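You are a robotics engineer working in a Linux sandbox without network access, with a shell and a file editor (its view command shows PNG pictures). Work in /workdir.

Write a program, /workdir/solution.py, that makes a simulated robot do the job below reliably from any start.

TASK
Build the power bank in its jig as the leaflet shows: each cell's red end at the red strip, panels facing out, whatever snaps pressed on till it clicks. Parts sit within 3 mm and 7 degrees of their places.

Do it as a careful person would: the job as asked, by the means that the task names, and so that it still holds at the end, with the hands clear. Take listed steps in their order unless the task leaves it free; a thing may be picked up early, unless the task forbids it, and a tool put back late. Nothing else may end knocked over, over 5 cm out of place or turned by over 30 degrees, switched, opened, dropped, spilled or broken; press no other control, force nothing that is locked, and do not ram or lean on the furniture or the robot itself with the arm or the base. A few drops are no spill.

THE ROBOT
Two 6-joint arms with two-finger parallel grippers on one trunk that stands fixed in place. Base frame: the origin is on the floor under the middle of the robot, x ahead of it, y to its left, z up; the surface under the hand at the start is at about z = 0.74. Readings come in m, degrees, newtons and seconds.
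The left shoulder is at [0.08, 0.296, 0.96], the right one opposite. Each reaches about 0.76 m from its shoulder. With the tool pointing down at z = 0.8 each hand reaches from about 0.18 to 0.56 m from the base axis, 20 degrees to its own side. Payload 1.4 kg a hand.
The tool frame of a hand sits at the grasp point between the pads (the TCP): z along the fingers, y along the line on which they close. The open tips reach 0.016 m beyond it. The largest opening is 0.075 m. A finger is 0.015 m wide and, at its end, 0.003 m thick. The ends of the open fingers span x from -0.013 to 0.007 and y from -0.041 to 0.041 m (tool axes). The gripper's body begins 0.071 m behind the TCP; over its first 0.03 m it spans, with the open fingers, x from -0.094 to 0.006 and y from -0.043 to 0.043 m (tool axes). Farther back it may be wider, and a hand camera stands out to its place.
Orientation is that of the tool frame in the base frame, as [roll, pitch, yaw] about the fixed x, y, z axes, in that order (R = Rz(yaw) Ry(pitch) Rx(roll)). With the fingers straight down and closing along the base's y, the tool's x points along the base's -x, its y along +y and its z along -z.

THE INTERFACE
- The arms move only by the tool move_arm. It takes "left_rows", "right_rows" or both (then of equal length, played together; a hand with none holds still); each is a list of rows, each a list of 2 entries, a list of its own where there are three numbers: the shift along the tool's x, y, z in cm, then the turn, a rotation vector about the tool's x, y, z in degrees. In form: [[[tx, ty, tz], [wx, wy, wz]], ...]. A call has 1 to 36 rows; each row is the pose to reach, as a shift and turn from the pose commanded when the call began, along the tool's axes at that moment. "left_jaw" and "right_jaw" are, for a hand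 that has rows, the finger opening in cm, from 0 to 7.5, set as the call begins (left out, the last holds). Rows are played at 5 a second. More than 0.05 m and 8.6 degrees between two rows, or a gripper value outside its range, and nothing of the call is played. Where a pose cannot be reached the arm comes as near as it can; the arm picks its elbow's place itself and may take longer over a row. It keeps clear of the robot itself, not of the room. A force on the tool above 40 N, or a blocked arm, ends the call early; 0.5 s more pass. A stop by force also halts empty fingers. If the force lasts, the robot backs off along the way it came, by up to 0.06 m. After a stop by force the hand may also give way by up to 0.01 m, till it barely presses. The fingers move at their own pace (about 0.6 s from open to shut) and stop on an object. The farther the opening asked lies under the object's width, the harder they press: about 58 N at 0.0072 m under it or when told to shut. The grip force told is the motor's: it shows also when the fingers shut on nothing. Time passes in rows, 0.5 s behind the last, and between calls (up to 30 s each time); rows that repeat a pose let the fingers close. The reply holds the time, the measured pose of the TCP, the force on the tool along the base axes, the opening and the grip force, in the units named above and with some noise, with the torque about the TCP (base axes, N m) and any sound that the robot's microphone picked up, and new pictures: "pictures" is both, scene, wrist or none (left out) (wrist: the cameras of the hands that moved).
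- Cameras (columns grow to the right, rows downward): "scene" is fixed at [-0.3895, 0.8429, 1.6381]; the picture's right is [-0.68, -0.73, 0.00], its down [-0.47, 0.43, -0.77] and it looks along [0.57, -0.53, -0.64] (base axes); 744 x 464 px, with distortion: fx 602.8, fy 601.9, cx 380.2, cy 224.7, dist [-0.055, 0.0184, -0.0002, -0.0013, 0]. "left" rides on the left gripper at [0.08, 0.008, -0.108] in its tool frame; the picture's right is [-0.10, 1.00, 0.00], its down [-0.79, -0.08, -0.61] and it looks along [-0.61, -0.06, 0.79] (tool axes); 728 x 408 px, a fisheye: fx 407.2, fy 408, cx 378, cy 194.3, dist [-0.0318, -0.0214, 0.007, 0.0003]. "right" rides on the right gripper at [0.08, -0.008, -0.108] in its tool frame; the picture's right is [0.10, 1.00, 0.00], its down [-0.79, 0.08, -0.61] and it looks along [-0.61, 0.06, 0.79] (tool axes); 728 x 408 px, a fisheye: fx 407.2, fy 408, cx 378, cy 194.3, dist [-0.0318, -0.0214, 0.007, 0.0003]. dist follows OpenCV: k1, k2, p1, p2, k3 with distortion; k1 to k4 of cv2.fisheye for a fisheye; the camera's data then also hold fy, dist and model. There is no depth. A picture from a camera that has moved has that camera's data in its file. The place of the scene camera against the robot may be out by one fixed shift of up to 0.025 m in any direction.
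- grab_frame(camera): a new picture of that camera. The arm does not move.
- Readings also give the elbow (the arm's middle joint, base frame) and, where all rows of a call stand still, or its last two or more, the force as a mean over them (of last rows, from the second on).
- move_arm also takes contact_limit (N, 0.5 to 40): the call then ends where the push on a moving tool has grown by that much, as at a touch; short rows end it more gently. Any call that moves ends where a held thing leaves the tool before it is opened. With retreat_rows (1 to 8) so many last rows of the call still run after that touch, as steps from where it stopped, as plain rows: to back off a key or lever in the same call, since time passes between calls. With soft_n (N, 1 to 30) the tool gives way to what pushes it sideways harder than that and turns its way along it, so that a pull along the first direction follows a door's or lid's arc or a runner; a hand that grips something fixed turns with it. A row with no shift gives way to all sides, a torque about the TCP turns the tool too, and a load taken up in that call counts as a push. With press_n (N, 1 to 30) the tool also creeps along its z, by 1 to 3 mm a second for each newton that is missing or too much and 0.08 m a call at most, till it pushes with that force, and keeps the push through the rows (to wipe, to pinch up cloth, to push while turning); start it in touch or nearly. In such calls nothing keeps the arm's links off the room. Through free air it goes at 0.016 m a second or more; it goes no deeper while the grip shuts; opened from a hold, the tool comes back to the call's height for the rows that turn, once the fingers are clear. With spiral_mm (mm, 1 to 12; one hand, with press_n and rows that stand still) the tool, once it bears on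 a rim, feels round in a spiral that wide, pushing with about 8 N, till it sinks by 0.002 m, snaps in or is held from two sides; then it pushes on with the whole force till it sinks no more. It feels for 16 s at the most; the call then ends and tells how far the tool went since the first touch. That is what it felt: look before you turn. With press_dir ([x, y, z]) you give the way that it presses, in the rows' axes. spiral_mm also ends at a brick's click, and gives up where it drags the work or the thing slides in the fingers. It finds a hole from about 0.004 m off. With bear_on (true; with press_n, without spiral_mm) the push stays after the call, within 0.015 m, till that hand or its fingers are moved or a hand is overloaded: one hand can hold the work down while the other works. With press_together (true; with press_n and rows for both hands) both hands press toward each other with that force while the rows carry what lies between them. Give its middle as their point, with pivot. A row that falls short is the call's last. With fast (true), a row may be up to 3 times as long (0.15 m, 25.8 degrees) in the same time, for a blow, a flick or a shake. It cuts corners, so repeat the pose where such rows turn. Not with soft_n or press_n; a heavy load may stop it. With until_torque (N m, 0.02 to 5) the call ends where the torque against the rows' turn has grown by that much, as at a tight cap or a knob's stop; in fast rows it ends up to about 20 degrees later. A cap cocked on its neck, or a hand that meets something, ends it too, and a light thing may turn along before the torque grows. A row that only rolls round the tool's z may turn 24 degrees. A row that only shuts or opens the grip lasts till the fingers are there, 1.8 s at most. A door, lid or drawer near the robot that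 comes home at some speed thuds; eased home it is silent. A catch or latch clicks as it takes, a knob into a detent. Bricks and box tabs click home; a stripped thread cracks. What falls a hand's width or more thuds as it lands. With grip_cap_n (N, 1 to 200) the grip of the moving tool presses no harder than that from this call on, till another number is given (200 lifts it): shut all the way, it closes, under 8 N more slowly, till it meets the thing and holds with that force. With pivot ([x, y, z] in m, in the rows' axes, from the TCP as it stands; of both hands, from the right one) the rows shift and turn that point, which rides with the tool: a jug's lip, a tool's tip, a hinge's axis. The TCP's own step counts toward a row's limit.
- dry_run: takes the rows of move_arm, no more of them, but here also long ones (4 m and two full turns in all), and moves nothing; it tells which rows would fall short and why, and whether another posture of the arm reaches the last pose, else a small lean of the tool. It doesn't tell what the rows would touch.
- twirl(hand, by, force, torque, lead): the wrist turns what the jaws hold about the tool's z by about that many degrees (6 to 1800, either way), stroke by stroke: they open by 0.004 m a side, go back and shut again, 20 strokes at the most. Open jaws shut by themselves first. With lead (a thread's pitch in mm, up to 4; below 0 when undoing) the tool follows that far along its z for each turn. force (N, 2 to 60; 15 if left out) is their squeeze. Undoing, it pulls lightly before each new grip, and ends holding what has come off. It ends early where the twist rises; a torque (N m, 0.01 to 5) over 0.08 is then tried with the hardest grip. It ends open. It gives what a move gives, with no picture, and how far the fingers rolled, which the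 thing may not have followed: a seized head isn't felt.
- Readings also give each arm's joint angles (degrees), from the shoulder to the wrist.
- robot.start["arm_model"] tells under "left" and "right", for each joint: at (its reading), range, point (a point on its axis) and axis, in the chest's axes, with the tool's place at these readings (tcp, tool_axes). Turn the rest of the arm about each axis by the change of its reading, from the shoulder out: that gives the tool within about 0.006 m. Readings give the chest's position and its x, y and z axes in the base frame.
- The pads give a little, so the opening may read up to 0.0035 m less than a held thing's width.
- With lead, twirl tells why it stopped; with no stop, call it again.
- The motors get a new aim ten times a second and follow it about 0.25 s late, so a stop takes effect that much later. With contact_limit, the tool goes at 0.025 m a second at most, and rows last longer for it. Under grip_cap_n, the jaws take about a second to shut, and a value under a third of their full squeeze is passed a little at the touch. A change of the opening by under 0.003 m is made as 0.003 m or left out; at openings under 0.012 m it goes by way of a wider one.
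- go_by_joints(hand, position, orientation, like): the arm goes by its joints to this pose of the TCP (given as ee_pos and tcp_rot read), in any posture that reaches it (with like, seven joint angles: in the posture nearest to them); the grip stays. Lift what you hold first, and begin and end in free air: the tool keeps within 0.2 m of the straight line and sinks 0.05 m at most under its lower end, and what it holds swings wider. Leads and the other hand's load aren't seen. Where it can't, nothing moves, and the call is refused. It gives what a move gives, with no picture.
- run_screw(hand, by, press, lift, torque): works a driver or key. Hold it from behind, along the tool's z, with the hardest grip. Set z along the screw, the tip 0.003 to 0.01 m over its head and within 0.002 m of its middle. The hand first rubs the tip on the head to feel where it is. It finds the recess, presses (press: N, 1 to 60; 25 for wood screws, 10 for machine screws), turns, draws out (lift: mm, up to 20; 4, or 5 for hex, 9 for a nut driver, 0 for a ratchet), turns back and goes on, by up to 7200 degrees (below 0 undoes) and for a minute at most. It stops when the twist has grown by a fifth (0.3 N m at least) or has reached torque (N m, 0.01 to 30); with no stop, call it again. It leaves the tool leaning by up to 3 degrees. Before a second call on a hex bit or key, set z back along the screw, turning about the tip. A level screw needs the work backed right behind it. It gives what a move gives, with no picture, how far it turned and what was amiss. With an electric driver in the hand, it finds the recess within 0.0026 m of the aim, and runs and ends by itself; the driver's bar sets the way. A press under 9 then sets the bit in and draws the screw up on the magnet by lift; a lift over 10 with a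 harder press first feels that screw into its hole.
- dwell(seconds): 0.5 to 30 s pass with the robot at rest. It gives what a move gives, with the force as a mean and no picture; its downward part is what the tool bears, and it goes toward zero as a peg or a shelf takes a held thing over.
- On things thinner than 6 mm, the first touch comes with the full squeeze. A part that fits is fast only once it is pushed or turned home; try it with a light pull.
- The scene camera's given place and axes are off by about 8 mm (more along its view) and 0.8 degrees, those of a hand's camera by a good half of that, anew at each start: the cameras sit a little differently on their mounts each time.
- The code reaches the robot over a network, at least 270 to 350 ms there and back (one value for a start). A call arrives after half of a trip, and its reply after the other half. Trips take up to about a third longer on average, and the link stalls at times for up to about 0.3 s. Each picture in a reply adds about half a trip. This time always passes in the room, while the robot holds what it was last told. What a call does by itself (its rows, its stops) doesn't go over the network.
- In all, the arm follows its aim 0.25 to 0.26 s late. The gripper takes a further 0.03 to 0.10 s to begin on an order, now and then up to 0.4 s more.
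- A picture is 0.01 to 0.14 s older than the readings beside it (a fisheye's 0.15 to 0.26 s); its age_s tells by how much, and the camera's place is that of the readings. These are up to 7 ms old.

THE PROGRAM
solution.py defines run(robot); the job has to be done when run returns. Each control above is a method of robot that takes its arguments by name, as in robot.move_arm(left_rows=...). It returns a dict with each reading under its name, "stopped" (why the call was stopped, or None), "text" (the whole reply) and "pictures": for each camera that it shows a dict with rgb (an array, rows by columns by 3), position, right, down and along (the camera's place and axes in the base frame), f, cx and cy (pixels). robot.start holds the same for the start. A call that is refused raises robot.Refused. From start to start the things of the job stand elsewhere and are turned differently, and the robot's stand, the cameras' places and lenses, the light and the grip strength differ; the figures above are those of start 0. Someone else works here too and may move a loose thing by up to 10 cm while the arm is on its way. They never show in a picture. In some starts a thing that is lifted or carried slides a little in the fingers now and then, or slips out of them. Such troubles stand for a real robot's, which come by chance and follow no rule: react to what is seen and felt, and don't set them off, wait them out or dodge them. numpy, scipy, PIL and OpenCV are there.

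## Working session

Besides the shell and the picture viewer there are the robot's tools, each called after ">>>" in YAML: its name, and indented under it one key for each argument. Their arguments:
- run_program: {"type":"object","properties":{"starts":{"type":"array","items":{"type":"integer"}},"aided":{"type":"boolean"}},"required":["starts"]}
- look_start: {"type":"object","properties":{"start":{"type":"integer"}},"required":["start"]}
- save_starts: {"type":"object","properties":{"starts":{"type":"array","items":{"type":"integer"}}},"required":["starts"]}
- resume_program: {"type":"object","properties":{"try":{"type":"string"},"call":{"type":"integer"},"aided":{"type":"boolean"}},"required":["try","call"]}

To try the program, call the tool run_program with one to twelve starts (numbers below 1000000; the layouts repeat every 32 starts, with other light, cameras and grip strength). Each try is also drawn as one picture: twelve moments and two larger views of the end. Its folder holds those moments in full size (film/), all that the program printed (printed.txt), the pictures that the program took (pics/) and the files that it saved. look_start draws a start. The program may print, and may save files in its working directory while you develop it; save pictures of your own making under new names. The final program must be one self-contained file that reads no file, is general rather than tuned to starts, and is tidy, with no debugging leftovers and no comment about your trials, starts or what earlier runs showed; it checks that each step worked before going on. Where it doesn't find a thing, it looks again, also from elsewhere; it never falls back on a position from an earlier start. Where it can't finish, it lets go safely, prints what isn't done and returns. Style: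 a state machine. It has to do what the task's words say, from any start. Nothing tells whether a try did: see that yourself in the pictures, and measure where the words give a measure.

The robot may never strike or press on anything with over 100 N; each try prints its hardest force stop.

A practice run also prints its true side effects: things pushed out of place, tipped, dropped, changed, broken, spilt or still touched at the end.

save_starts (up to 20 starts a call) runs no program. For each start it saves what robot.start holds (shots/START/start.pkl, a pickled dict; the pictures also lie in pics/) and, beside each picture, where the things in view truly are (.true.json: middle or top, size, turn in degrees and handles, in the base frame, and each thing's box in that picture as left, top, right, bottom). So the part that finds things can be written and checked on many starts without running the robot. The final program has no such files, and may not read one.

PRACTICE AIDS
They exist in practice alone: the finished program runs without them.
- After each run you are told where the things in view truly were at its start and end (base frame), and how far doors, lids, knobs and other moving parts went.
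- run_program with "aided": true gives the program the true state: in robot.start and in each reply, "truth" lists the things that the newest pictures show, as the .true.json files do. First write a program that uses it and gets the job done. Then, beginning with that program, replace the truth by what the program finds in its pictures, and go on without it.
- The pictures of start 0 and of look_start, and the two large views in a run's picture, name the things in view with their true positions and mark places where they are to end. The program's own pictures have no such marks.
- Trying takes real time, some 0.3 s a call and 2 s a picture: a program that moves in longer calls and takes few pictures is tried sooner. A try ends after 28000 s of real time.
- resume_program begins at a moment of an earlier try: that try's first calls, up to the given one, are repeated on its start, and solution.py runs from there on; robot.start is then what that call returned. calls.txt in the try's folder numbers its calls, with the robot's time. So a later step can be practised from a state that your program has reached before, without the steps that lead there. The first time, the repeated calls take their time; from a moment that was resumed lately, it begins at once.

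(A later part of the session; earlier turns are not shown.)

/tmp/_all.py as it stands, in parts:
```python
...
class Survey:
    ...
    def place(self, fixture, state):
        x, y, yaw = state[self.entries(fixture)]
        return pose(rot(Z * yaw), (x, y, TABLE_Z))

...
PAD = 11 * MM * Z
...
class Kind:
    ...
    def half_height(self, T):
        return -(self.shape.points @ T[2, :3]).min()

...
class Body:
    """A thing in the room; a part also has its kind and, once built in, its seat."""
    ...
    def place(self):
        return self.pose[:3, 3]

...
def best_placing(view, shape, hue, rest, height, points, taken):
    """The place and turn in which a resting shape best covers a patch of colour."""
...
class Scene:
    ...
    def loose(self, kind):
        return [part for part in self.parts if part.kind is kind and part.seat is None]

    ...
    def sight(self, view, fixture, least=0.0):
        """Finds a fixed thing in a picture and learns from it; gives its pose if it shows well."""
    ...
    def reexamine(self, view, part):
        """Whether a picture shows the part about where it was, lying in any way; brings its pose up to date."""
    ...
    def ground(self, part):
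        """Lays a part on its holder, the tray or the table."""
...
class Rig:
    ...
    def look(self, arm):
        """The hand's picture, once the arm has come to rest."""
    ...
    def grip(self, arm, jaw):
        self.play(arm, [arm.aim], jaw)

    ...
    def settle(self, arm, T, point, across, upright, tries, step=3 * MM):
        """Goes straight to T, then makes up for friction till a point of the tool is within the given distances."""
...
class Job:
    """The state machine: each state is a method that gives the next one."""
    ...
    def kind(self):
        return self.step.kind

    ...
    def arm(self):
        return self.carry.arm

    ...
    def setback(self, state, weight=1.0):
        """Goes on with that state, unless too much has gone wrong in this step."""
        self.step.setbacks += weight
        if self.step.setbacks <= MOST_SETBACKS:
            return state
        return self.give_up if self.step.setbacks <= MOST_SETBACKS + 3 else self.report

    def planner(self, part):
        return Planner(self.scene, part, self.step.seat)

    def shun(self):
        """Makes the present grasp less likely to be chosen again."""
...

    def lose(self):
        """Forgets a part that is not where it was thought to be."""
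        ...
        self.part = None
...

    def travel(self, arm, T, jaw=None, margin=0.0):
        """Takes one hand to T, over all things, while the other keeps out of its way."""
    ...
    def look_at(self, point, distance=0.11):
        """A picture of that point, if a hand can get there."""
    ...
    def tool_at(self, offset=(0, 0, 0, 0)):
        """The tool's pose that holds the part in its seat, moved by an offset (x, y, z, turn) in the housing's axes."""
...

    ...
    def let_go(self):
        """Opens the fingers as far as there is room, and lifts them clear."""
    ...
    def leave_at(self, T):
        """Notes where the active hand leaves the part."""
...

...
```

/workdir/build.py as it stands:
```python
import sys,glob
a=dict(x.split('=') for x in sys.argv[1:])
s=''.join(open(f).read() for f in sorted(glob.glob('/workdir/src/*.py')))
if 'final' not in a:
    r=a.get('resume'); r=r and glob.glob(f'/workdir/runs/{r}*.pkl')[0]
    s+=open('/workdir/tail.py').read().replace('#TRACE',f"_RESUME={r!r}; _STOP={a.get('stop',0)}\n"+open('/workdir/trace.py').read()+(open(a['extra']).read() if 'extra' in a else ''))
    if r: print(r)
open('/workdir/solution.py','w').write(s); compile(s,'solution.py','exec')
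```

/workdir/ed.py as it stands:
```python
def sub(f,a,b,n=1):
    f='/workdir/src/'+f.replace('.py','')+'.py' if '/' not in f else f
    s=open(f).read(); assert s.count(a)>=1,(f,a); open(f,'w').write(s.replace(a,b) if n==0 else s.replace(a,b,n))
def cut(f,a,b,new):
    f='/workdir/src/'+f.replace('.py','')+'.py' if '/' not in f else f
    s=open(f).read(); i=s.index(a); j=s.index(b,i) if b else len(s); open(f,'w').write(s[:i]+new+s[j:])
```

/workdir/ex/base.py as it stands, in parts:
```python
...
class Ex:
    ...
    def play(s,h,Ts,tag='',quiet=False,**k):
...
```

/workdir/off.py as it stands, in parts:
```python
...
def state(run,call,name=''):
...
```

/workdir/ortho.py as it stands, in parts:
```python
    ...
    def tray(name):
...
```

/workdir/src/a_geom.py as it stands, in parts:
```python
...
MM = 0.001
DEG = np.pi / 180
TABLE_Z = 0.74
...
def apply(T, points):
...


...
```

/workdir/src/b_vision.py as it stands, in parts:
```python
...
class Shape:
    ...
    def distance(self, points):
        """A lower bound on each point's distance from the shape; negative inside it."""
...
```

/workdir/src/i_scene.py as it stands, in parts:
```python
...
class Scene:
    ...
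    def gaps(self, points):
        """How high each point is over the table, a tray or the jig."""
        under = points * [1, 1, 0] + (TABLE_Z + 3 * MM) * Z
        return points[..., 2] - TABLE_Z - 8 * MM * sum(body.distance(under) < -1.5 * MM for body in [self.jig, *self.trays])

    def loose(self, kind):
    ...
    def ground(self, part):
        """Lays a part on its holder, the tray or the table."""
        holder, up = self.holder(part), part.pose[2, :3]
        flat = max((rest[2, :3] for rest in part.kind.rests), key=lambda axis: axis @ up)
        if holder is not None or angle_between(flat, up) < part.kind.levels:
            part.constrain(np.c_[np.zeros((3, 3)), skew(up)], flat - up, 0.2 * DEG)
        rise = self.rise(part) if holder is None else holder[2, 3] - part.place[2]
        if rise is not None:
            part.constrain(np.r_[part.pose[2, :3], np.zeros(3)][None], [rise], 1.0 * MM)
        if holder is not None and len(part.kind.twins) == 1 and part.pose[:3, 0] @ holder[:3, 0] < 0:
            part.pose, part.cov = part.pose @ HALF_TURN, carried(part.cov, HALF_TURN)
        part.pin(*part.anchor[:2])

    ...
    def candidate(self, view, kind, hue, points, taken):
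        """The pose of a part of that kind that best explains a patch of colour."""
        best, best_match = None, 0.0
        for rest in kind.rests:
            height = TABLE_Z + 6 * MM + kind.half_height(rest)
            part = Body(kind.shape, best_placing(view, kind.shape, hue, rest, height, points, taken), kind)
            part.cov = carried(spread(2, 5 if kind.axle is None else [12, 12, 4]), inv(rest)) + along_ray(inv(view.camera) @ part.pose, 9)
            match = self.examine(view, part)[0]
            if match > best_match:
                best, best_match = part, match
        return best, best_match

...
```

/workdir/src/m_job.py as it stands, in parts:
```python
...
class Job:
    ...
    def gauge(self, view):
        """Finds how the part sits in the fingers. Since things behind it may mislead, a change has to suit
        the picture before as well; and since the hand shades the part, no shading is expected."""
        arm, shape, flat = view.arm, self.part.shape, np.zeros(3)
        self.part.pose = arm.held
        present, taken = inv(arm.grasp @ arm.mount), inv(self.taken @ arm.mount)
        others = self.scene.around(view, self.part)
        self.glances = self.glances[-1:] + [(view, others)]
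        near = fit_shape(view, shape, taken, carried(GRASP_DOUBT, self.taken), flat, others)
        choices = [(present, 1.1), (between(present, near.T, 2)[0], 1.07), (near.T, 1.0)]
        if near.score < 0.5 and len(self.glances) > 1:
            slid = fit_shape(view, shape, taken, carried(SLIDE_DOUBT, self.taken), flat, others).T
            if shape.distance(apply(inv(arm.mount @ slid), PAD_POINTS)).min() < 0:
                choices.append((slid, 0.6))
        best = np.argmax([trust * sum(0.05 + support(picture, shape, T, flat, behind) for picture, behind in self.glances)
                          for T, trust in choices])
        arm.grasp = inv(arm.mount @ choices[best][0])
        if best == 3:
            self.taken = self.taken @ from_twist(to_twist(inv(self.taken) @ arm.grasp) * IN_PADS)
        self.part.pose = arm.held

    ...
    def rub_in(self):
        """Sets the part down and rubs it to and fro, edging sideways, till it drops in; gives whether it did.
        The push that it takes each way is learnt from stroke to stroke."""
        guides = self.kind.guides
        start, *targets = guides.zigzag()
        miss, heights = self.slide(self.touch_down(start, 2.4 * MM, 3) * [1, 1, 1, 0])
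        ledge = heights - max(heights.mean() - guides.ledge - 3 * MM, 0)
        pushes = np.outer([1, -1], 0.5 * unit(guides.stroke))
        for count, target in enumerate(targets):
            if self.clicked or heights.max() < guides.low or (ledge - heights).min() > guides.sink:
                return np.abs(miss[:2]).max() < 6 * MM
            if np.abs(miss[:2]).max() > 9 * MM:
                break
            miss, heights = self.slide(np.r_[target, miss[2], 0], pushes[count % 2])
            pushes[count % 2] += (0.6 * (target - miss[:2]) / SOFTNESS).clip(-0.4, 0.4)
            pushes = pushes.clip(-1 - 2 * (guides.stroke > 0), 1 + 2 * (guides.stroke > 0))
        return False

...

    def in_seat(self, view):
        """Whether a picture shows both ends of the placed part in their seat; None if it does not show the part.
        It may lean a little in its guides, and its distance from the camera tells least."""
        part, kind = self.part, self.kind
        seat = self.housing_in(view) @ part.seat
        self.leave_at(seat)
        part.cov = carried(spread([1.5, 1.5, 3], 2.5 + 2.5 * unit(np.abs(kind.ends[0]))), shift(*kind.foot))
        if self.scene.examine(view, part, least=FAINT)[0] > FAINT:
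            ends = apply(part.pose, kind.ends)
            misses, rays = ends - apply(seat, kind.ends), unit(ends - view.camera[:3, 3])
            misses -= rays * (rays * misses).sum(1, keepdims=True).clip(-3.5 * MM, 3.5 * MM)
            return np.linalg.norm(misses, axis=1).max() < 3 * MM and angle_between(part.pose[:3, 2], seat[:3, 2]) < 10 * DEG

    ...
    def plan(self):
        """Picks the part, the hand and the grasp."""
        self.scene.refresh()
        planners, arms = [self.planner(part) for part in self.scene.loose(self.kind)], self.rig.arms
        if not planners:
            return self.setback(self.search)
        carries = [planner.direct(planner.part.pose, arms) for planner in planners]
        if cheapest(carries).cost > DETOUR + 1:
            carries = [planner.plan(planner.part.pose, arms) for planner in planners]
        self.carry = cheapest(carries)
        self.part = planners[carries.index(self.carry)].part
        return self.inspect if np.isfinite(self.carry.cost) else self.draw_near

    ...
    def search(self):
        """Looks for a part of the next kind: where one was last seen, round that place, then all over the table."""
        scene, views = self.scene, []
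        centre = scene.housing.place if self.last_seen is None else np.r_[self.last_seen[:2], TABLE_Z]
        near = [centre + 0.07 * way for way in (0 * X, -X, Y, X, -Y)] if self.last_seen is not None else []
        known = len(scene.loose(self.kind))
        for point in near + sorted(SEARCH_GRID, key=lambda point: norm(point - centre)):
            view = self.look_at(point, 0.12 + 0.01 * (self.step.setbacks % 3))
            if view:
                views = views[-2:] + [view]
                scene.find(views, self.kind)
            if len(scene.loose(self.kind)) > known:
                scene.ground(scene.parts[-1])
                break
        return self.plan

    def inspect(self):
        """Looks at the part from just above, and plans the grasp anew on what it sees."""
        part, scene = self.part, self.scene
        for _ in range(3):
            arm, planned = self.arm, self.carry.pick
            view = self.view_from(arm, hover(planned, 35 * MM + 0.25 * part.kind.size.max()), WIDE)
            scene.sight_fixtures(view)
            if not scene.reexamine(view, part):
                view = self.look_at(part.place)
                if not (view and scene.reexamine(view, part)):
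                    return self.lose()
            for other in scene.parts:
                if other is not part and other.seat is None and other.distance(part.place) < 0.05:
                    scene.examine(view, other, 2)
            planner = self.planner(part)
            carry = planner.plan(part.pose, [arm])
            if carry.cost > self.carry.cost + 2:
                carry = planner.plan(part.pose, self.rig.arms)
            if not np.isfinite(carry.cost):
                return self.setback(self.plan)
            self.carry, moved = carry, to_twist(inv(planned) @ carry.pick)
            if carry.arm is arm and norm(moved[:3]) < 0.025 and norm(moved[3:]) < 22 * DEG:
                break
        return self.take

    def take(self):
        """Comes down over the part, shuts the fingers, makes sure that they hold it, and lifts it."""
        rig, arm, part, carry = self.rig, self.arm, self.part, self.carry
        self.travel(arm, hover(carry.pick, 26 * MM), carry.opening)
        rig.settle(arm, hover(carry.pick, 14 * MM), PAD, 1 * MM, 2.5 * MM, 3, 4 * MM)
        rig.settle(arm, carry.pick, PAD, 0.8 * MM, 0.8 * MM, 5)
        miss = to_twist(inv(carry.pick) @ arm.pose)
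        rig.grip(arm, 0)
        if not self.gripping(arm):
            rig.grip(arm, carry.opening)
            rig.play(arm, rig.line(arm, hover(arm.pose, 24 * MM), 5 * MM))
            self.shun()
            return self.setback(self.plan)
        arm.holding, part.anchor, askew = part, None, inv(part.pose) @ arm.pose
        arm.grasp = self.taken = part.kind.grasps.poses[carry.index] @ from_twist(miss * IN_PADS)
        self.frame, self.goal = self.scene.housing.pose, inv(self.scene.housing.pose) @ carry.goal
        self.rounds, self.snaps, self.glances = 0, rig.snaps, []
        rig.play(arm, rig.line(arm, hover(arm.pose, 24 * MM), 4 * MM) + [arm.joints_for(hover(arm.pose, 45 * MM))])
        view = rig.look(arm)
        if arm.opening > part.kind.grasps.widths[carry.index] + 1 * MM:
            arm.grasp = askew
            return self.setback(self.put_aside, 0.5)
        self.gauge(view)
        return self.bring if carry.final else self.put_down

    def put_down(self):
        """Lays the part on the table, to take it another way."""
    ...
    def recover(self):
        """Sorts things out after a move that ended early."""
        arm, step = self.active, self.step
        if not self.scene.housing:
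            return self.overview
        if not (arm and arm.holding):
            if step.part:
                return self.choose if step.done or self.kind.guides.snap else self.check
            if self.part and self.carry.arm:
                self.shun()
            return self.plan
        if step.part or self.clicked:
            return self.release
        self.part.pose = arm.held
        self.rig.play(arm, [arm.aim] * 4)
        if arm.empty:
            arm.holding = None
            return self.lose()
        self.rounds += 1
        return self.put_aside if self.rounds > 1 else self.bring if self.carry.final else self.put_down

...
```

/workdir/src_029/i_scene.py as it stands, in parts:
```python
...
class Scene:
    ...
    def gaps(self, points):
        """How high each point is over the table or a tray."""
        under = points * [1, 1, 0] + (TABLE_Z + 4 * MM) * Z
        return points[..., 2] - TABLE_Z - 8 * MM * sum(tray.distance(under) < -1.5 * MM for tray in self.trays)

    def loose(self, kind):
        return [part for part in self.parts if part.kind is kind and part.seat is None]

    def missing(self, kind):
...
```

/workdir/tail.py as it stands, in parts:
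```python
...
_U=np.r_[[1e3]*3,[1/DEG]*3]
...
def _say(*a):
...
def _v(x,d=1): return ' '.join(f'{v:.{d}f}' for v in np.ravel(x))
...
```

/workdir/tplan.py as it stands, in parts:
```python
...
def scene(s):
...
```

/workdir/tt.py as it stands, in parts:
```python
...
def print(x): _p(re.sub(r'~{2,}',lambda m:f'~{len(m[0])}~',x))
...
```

View /workdir/runs/033_start13/film.png

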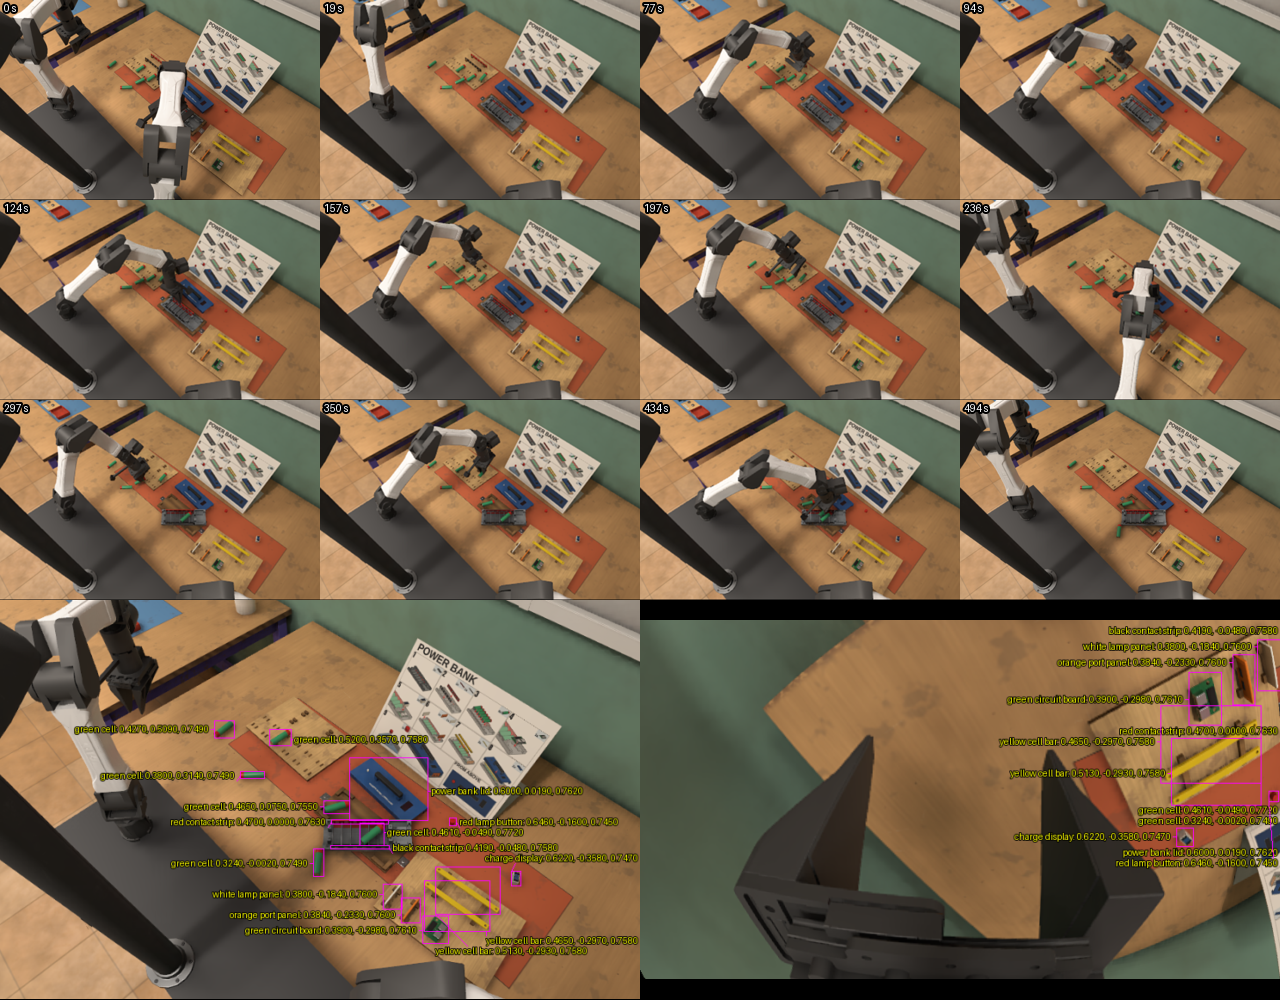

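```bash
cd /workdir && cat > e1.py <<'E'
from ed import *
sub('i_scene','''        """How high each point is over the table, a tray or the jig."""
        under = points * [1, 1, 0] + (TABLE_Z + 3 * MM) * Z
        return points[..., 2] - TABLE_Z - 8 * MM * sum(body.distance(under) < -1.5 * MM for body in [self.jig, *self.trays])
''','''        """How high each point is over the table or a tray."""
        under = points * [1, 1, 0] + (TABLE_Z + 4 * MM) * Z
        return points[..., 2] - TABLE_Z - 8 * MM * sum(tray.distance(under) < -1.5 * MM for tray in self.trays)

    def on_housing(self, point):
        return self.housing.distance(np.r_[point[:2], TABLE_Z + 7 * MM]) < 3 * MM
''')
sub('i_scene','''        """Lays a part on its holder, the tray or the table."""
''','''        """Lays a part on its holder, the tray or the table."""
        if self.on_housing(part.place):
            return
''')
sub('i_scene','''        best, best_match = None, 0.0
        for rest in kind.rests:
            height = TABLE_Z + 6 * MM + kind.half_height(rest)
            part = Body(kind.shape, best_placing(view, kind.shape, hue, rest, height, points, taken), kind)
''','''        best, best_match = None, 0.0
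        for rest, floor in product(kind.rests, (9, 16, 23) if self.on_housing(np.median(points, 0)) else (6,)):
            height = TABLE_Z + floor * MM + kind.half_height(rest)
            part = Body(kind.shape, best_placing(view, kind.shape, hue, rest, height, points, taken), kind)
''')
sub('m_job','''        planners, arms = [self.planner(part) for part in self.scene.loose(self.kind)], self.rig.arms
''','''        loose, arms = self.scene.loose(self.kind), self.rig.arms
        planners = [self.planner(part) for part in [part for part in loose if self.scene.on_housing(part.place)] or loose]
''')
sub('m_job','''                scene.ground(scene.parts[-1])
                break
        return self.plan
''','''                scene.ground(scene.parts[-1])
                return self.choose if self.fell_in(scene.parts[-1]) else self.plan
        return self.plan
''')
sub('m_job','''    def in_seat(self, view):''','''    def fell_in(self, part):
        """Whether a part that snaps lies in a free seat already; if so, it counts as placed there."""
        for step in self.steps:
            misses = apply(part.pose, part.kind.ends) - apply(self.scene.housing.pose @ step.seat, part.kind.ends)
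            if step.kind is part.kind and step.kind.guides.snap and not step.part and np.abs(misses).max() < 6 * MM:
                step.part, step.doubt, part.seat, self.last_seen = part, 1.0, step.seat, None
        return part.seat is not None

    def in_seat(self, view):''')
sub('m_job','''        if step.part or self.clicked:
            return self.release
        self.part.pose = arm.held
        self.rig.play(arm, [arm.aim] * 4)
        if arm.empty:
            arm.holding = None
            return self.lose()
''','''        self.part.pose = arm.held
        self.rig.play(arm, [arm.aim] * 4)
        if arm.empty and not step.part:
            arm.holding = None
            return self.lose()
        if step.part or self.clicked:
            return self.release
''')
sub('m_job','''        self.rounds, self.snaps, self.glances = 0, rig.snaps, []
''','''        self.rounds, self.snaps, self.glances, lay, gripped = 0, rig.snaps, [], part.pose, arm.pose
''')
sub('m_job','''        view = rig.look(arm)
        if arm.opening > part''','''        view = rig.look(arm)
        if self.scene.on_housing(lay[:3, 3]) and self.scene.sight(view, self.scene.housing) is None:
            rig.settle(arm, gripped, PAD, 1 * MM, 1.5 * MM, 3)
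            self.leave_at(lay)
            self.let_go()
            self.shun()
            return self.setback(self.plan)
        if arm.opening > part''')
sub('m_job','''        """Comes down over the part, shuts the fingers, makes sure that they hold it, and lifts it."""''',
'''        """Comes down over the part, shuts the fingers, makes sure that they hold it, and lifts it.
        It is set down again if the housing may have come up with it."""''')
sub('m_job','''            if self.clicked or heights.max() < guides.low or (ledge - heights).min() > guides.sink:
''','''            drops = ledge - heights
            if self.clicked or heights.max() < guides.low or min(drops.mean(), drops.min() / 0.6) > guides.sink:
''')
sub('m_job','''            if not scene.reexamine(view, part):
                view = self.look_at(part.place)
                if not (view and scene.reexamine(view, part)):
                    return self.lose()
''','''            if not scene.reexamine(view, part):
                view = self.look_at(part.place)
                if not (view and scene.reexamine(view, part)):
                    return self.lose()
            if not self.step.taps and self.fell_in(part):
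                return self.choose
''')
E
python3 e1.py; grep -n "import" src/a_geom.py; cat src/j_plan.py
```

```text
1:from contextlib import suppress
2:from dataclasses import dataclass
3:from itertools import product
5:import cv2
6:import numpy as np
7:from scipy.linalg import block_diag
8:from scipy.spatial import ConvexHull
9:from scipy.spatial.transform import Rotation


# ---------------------------------------------------------------- choosing a hand and a grasp

def hand_surface():
    """Points on the shut hand in the tool's axes, and the way each moves along y as the hand opens."""
    points, sides = [], []
    for z in np.array([16, 13, 10, 6, 2, -4, -11, -18, -25, -33, -43, -53, -66]) * MM:
        back = np.interp(-z, np.r_[-FINGER_BACK[:, 2], 0.07], np.r_[FINGER_BACK[:, 0], -0.06])
        thickness = np.interp(-z, np.r_[-TIP, -FINGER_OUTER[:, 2]], np.r_[2.6 * MM, FINGER_OUTER[:, 1]])
        for x in np.linspace(back, 6.8 * MM, 4):
            points += [(x, side * y, z) for side in BOTH for y in (0, thickness)]
            sides += [-1, -1, 1, 1]
    body = [(x, y, z) for x in np.linspace(-94, 6, 5) for y in np.linspace(-46, 46, 5) for z in (-71, -101)]
    camera = [(80 + x, y, -108 + z) for x in (-18, 18) for y in (-26, 0, 26) for z in (-25, 8)]
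    return np.vstack([points, np.array(body + camera) * MM]), np.r_[sides, np.zeros(len(body + camera))]


HAND_POINTS, HAND_SIDES = hand_surface()
HAND_CORNERS = HAND_POINTS[ConvexHull(HAND_POINTS[:, ::2]).vertices]
PLATE = np.array([0.169, 0.856]) + np.outer(HAND_SIDES == 0, [0.014, 0.011])    # how far ahead or how high each point has to be
ROOMY = 8 * MM
LEAST_LEEWAY = 2.5 * DEG
DETOUR = 3.0


def hand_points(T, opening):
    """The hand's surface for one pose or an array of them."""
    local = HAND_POINTS + np.multiply.outer(opening, np.outer(HAND_SIDES / 2, Y))
    return local @ np.swapaxes(T[..., :3, :3], -1, -2) + T[..., None, :3, 3]


def clearance(points, bodies):
    """For each set of points, how near it comes to the table or to any of the bodies, up to ROOMY."""
    gaps = np.minimum(points[..., 2].min(1) - TABLE_Z, ROOMY)
    first, last = points.min((0, 1), initial=np.inf), points.max((0, 1), initial=-np.inf)
    for body in bodies:
        corners = apply(body.pose, body.shape.corners)
        low, high = corners.min(0) - ROOMY, corners.max(0) + ROOMY
        if (last > low).all() and (first < high).all():
            sets, near = np.nonzero(((points > low) & (points < high)).all(2))
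            np.minimum.at(gaps, sets, body.distance(points[sets, near]))
    return gaps


def off_plate(points):
    """The shift that takes the hand's points clear of the plate on which the arms stand."""
    depth = (PLATE - points[..., ::2]).clip(0)
    ahead = depth[..., 0] < depth[..., 1]
    return (depth[..., 0] * ahead).max(-1)[..., None] * X + (depth[..., 1] * ~ahead).max(-1)[..., None] * Z


def off_shoulder(arm, T):
    """The shift that takes wrist and camera clear of the nearer shoulder, for one pose or an array of them."""
    shifts = 0
    for point, radius in (-LINKS[5][1], 0.155), (arm.mount[:3, 3], 0.12):
        place = T[..., :3, 3] + T[..., :3, :3] @ point + shifts
        out = (place - arm.base[0, 3] * X - abs(arm.base[1, 3]) * np.sign(place) * Y) * [1, 1, 0]
        shifts = shifts + out * (radius / np.linalg.norm(out, axis=-1, keepdims=True) - 1).clip(0)
    return shifts


def reach_costs(arm, T):
    """The cost of tool poses for their nearness to the joints' limits."""
    room = arm.leeway(T)
    usable = (room > LEAST_LEEWAY) & ~off_shoulder(arm, T).any(-1)
    return np.where(usable, 1.5 * np.maximum(0, 1 - room / (12 * DEG)) ** 2, np.inf)


def blind(arm, T, point):
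    """For each tool pose, whether the plate hides the surroundings of a point from the camera."""
    (edge, top), eye = PLATE[0], T[..., :3, 3] + T[..., :3, :3] @ arm.mount[:3, 3]
    share = (top - point[2]) / np.maximum(eye[..., 2] - point[2], top - point[2])
    return (eye[..., 0] < edge + 0.01) & (share * eye[..., 0] + (1 - share) * (point[0] - 0.03) < edge)


def crowding(arm, T, openings, bodies, least, costs=0.0):
    """The cost of each pose of the hand for its nearness to the joints' limits and to other things."""
    costs = costs + reach_costs(arm, T)
    usable = np.flatnonzero(np.isfinite(costs))
    points = hand_points(T[usable], openings[usable])
    gaps = np.where(off_plate(points).any(1), -np.inf, clearance(points, bodies))
    costs[usable] += np.where(gaps > least, (np.maximum(0, least + 4 * MM - gaps) / (3 * MM)) ** 2, np.inf)
    return costs


def rolled(T, angle):
    """Tool poses leant sideways about their pads."""
    pads, axes = T[:, :3, 3] + T[:, :3, :3] @ PAD, unit(np.cross(T[:, :3, 1], Z))
    R, leant = Rotation.from_rotvec(axes * angle).as_matrix(), T.copy()
    leant[:, :3, :3] = R @ T[:, :3, :3]
    leant[:, :3, 3] = pads - leant[:, :3, :3] @ PAD
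    return leant


def pick_costs(arm, kind, T, bodies, wanted):
    """For each wanted grasp of a part lying at T: the least cost, and the tool's pose and opening that give it."""
    grasps, part = kind.grasps, Body(kind.shape, T)
    costs, poses, openings = np.full(len(wanted), np.inf), grasps.poses.copy(), grasps.widths.copy()
    for roll in sorted(np.arange(-kind.roll, kind.roll + 1, 5), key=abs):
        for (play, price), stance in product(((kind.play, 0), (0.6 * kind.play, 0.4), (4 * MM, 1.5)), kind.stances(T)):
            straight, price = stance @ grasps.poses, price + (roll / 18) ** 2
            chosen = np.flatnonzero(wanted & (straight[:, 2, 2] < -0.55) & (costs > price))
            tool, opening = rolled(straight[chosen], roll * DEG), np.minimum(grasps.widths[chosen] + play, WIDE)
            cost = crowding(arm, tool, opening, [*bodies, part], 0.3 * MM, price)
            cost += reach_costs(arm, shift(z=25 * MM) @ tool)
            better = cost < costs[chosen]
            costs[chosen[better]], poses[chosen[better]] = cost[better], tool[better]
            openings[chosen[better]] = opening[better]
    return costs + grasps.costs + blind(arm, shift(z=50 * MM) @ poses, part.place), poses, openings


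def put_costs(arm, grasps, widths, goal, bodies, drop):
    """For each grasp, the cost of bringing the part to the goal and letting it go a little above it."""
    tool = shift(z=drop) @ goal @ grasps
    lean = np.arccos(-tool[:, 2, 2].clip(-1, 1)) / DEG
    steep = np.where(lean < 57, (lean / 47) ** 2 + (np.maximum(lean - 31, 0) / 9) ** 2, np.inf)
    return crowding(arm, tool, widths + 1 * MM, bodies, -0.6 * MM, steep) + reach_costs(arm, shift(z=25 * MM) @ tool)


def eased(T):
    """Tool poses, turned back about their pads where they lean a little more than the table allows."""
    pitch = np.arctan2(-T[..., 2, 0], -T[..., 2, 2]).ravel()
    back = np.clip(pitch - pitch.clip(-32 * DEG, 38 * DEG), -22 * DEG, 22 * DEG)
    turns = np.tile(np.eye(4), (len(back), 1, 1))
    turns[:, :3, :3] = Rotation.from_rotvec(np.outer(back, Y)).as_matrix()
    return T @ shift(*PAD) @ turns.reshape(T.shape) @ shift(*-PAD)


def table_costs(arm, T):
    """A rough cost of tool poses that take a part from the bare table."""
    lowest = (T[..., 2, :3] @ HAND_CORNERS.T).min(-1) + T[..., 2, 3]
    nearest = (T[..., 0, :3] @ HAND_CORNERS.T).min(-1) + T[..., 0, 3]
    usable = (lowest > TABLE_Z + 0.5 * MM) & (nearest > 0.21) & (T[..., 2, 2] < -0.55) & (abs(T[..., 2, 1]) < 0.1)
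    return np.where(usable, reach_costs(arm, T), np.inf)


class Carry:
    """One pick and put: by which arm, with which grasp, and where the part is to go."""

    def __init__(self, cost=np.inf, arm=None, index=0, pick=None, opening=0.0, goal=None, final=True):
        self.cost, self.arm, self.index, self.pick, self.opening = cost, arm, index, pick, opening
        self.goal, self.final = goal, final


def cheapest(carries):
    return min(carries, key=lambda carry: carry.cost, default=Carry())


class Planner:
    """Finds the easiest way to bring a part to its seat, by way of the table where one grasp won't do."""

    def __init__(self, scene, part, seat):
        self.scene, self.part, self.kind, self.arms = scene, part, part.kind, scene.survey.arms
        self.bodies = scene.bodies(part) + [scene.leaflet] * bool(scene.leaflet)
        self.goals = [scene.housing.pose @ seat @ twin for twin in self.kind.twins]
        self.seating = {arm: self.costs_to(arm, self.goals, self.kind.guides.home) for arm in self.arms}

    def costs_to(self, arm, goals, drop):
        grasps = self.kind.grasps
        return np.array([put_costs(arm, grasps.poses, grasps.widths, goal, self.bodies, drop) for goal in goals])

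    def picks(self, arm, T, wanted):
        """As pick_costs, with a price on the grasps that are like one that has failed."""
        costs, poses, openings = pick_costs(arm, self.kind, T, self.bodies, wanted)
        grasps = self.kind.grasps.poses
        for index in [index for other, index in self.part.shunned if other is arm]:
            costs += 2.5 * np.exp(-4 * ((grasps - grasps[index]) ** 2).sum((1, 2)))
        return costs, poses, openings

    def direct(self, T, arms):
        """The best carry from the pose T straight to the seat; a part that can be stood upright first has to be."""
        carries, tumbled = [], self.kind.stands and len(self.kind.rests) > 1 and T[2, 2] < 0.7
        for arm in () if tumbled else arms:
            picks, poses, openings = self.picks(arm, T, np.isfinite(self.seating[arm]).any(0))
            costs = self.seating[arm] + picks
            goal, index = np.unravel_index(costs.argmin(), costs.shape)
            carries.append(Carry(costs.min(), arm, index, poses[index], openings[index], self.goals[goal]))
        return cheapest(carries)

    def free_spots(self, count=8):
        """Places on the bare table, spread out and with as much room round them as there is."""
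        spots = np.array([(x, y, TABLE_Z + 4 * MM) for x in np.arange(0.25, 0.56, 0.015) for y in np.arange(-0.5, 0.56, 0.015)])
        room = np.min([body.distance(spots) for body in self.bodies], 0) - norm(self.kind.shape.bounds[1, :2])
        merits, chosen = np.minimum(room, 0.05) - 0.03 * abs(spots[:, 1]) - 0.05 * abs(spots[:, 0] - 0.36), []
        merits[room < 0] -= 0.02
        for _ in range(count):
            chosen.append(spots[merits.argmax()])
            merits[np.linalg.norm(spots - chosen[-1], axis=1) < 0.07] = -np.inf
        return chosen

    def stopovers(self, rests):
        """Poses in which the part could rest on the table."""
        kind, poses = self.kind, []
        for x, y, _ in self.free_spots():
            for rest, yaw in product(rests, np.arange(0, 360, 20) * DEG):
                T = pose(rot(Z * yaw), (x, y, TABLE_Z + kind.half_height(rest))) @ rest
                if min(body.distance(apply(T, kind.shape.points[::3])).min() for body in self.bodies) > 8 * MM:
                    poses.append(T)
        return np.array(poses)

    def onward(self, stops):
        """For each arm, the cost of each grasp at each stopover; and the least cost from each stopover to the seat."""
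        grasps = self.kind.grasps
        take = {arm: table_costs(arm, stops[:, None] @ grasps.poses) + grasps.costs for arm in self.arms}
        worth = np.min([(take[arm] + self.seating[arm].min(0)).min(1) for arm in self.arms], 0) + DETOUR
        return take, np.where(stops[:, 2, 2] < 0.7, np.inf, worth)

    def detour(self, T, arms):
        """The best carry to a place on the table from which the seat can be reached."""
        grasps, stops = self.kind.grasps, self.stopovers(self.kind.rests if self.kind.stands else ())
        if not len(stops):
            return Carry()
        puts, (take, worth) = eased(stops[:, None] @ grasps.poses), self.onward(stops)
        put = {arm: table_costs(arm, puts) for arm in self.arms}
        twice = np.min([(take[arm] + (put[arm] + worth[:, None]).min(0)).min(1) for arm in self.arms], 0) + DETOUR
        worth = np.minimum(worth, twice)[:, None]
        carries = []
        for arm in arms:
            picks, poses, openings = self.picks(arm, T, np.isfinite(put[arm] + worth).any(0))
            costs = put[arm] + worth + picks
            stop, index = np.unravel_index(np.argsort(costs, None)[:600], costs.shape)
            costs = crowding(arm, puts[stop, index], grasps.widths[index] + 8 * MM, self.bodies, 0, costs[stop, index])
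            stop, index = stop[costs.argmin()], index[costs.argmin()]
            carries.append(Carry(costs.min(), arm, index, poses[index], openings[index], stops[stop], False))
        return cheapest(carries)

    def aside(self, arm):
        """A place on the table for the part as it is held, if there is one."""
        stops = self.stopovers([pose(arm.held[:3, :3])])
        if len(stops):
            openings, worth = np.full(len(stops), arm.opening + 8 * MM), self.onward(stops)[1]
            costs = crowding(arm, eased(stops @ arm.grasp), openings, self.bodies, -4 * MM, worth.clip(0, 3 * DETOUR))
            if np.isfinite(costs.min()):
                return stops[costs.argmin()]

    def drag(self, way):
        """The shifts by which the part can be dragged that way over the table, step by step."""
        shifts = np.outer(np.arange(1, 8) * 12 * MM, way)
        points = apply(self.part.pose, self.kind.shape.points) + shifts[:, None]
        room = np.min([body.distance(points).min(1) for body in self.bodies], 0)
        return shifts[np.minimum.accumulate(room) > min(room[0] - MM, 12 * MM)]

    def plan(self, T, arms):
        carry = self.direct(T, arms)
        return carry if carry.cost < DETOUR + 1 else cheapest([carry, self.detour(T, arms)])


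def vantage(scene, arms, point, distance=0.11):
    """An arm and a pose of its tool from which its camera looks at a point."""
    turns = list(product(range(-90, 91, 15), range(-20, 51, 10)))
    poses = np.array([pose(pointing(*angles), point) @ shift(0.3 * distance, 0, -distance) for angles in turns])
    costs = np.array([(yaw / 90) ** 2 + ((pitch - 10) / 25) ** 2 for yaw, pitch in turns])
    bodies = [scene.leaflet] * bool(scene.leaflet)
    costs = np.array([crowding(arm, poses, np.full(len(poses), WIDE), bodies, 4 * MM, costs) +
                      20 * blind(arm, poses, point) + 3 * max(0, -arm.side * point[1]) for arm in arms])
    arm, index = np.unravel_index(costs.argmin(), costs.shape)
    return (arms[arm], poses[index]) if np.isfinite(costs.min()) else (None, None)


def fingertips_on(arms, point, bodies, active, whim, rolls=(0,)):
    """An arm, a pose in which its shut fingertips touch a point, the place of the touch on the tool, and the cost.
    The pose is near the present one of the active arm, or chosen more at random the greater the whim."""
    poses = np.array([pose(pointing(*angles)) for angles in product(range(-120, 121, 10), range(0, 41, 5), rolls)])
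    tips = np.array([HAND_POINTS[heights < heights.min() + 0.3 * MM].mean(0) for heights in poses[:, 2, :3] @ HAND_POINTS.T])
    poses[:, :3, 3] = point - np.einsum("nij,nj->ni", poses[:, :3, :3], tips)
    costs = np.array([crowding(arm, shift(z=3 * MM) @ poses, np.zeros(len(poses)), bodies, -2 * MM, 5 * (1 + poses[:, 2, 2])) +
                      (0.1 * ((poses - arm.pose)[:, :3, :3] ** 2).sum((1, 2)) if arm is active else 0.8) * (whim == 0)
                      for arm in arms])
    costs += np.random.default_rng(whim).random(costs.shape) * (whim > 0)
    arm, index = np.unravel_index(costs.argmin(), costs.shape)
    return arms[arm], poses[index], tips[index], costs.min()
```

```bash
cd /workdir && cat > e1.py <<'E'
from ed import *
sub('m_job','''        self.rounds, self.snaps, self.glances, lay, gripped = 0, rig.snaps, [], part.pose, arm.pose
''','''        self.rounds, self.snaps, self.glances = 0, rig.snaps, []
        bed, gripped, inside = part.pose, arm.pose, self.scene.on_housing(part.place) and part.place[2] < TABLE_Z + 36 * MM
''')
sub('m_job','''        if self.scene.on_housing(lay[:3, 3]) and self.scene.sight(view, self.scene.housing) is None:''','''        if inside and self.scene.sight(view, self.scene.housing) is None:''')
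sub('m_job','self.leave_at(lay)','self.leave_at(bed)')
E
python3 e1.py; cat > ex/drop.py <<'E'
MOST_SETBACKS=8
_b=Job.bring; _rng=np.random.default_rng(int(_time.time()*1e3)%100000); _drop=[int(_rng.integers(2,8))]
def bring(j):
    if j.steps.index(j.step) in _drop:
        _drop.clear(); arm=j.arm
        off=(-_rng.uniform(0,.05),_rng.normal()*.010,.052,_rng.normal()*12*DEG)
        j.travel(arm,j.tool_at(off)); j.part.pose=arm.held
        j.rig.grip(arm,arm.opening+.006); j.rig.play(arm,[arm.aim]*4); arm.holding=None
        _say('** DROPPED',_v(np.array(off)*_U[:4]))
        return j.lose()
    return _b(j)
Job.bring=bring
E
sed -i "s/^_wrap(Job,'rub_in'.*/&\n_wrap(Job,'fell_in',lambda j,r,p:r and _say('** FELL IN',_true(p)))/" trace.py
python3 build.py extra=ex/drop.py; python3 - <<'E'
# offline sanity: states load and the new code paths run
from off import *
job=state('033_start13',99,'plan'); print([ (p.kind.name,job.scene.on_housing(p.place),job.fell_in(p)) for p in job.scene.loose(job.kind)])
E
rm -rf src_034; cp -r src src_034
```

```text
[('cell', np.False_, False), ('cell', np.False_, False), ('cell', np.False_, False), ('cell', np.False_, False), ('cell', np.False_, False), ('cell', np.True_, False)]
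```

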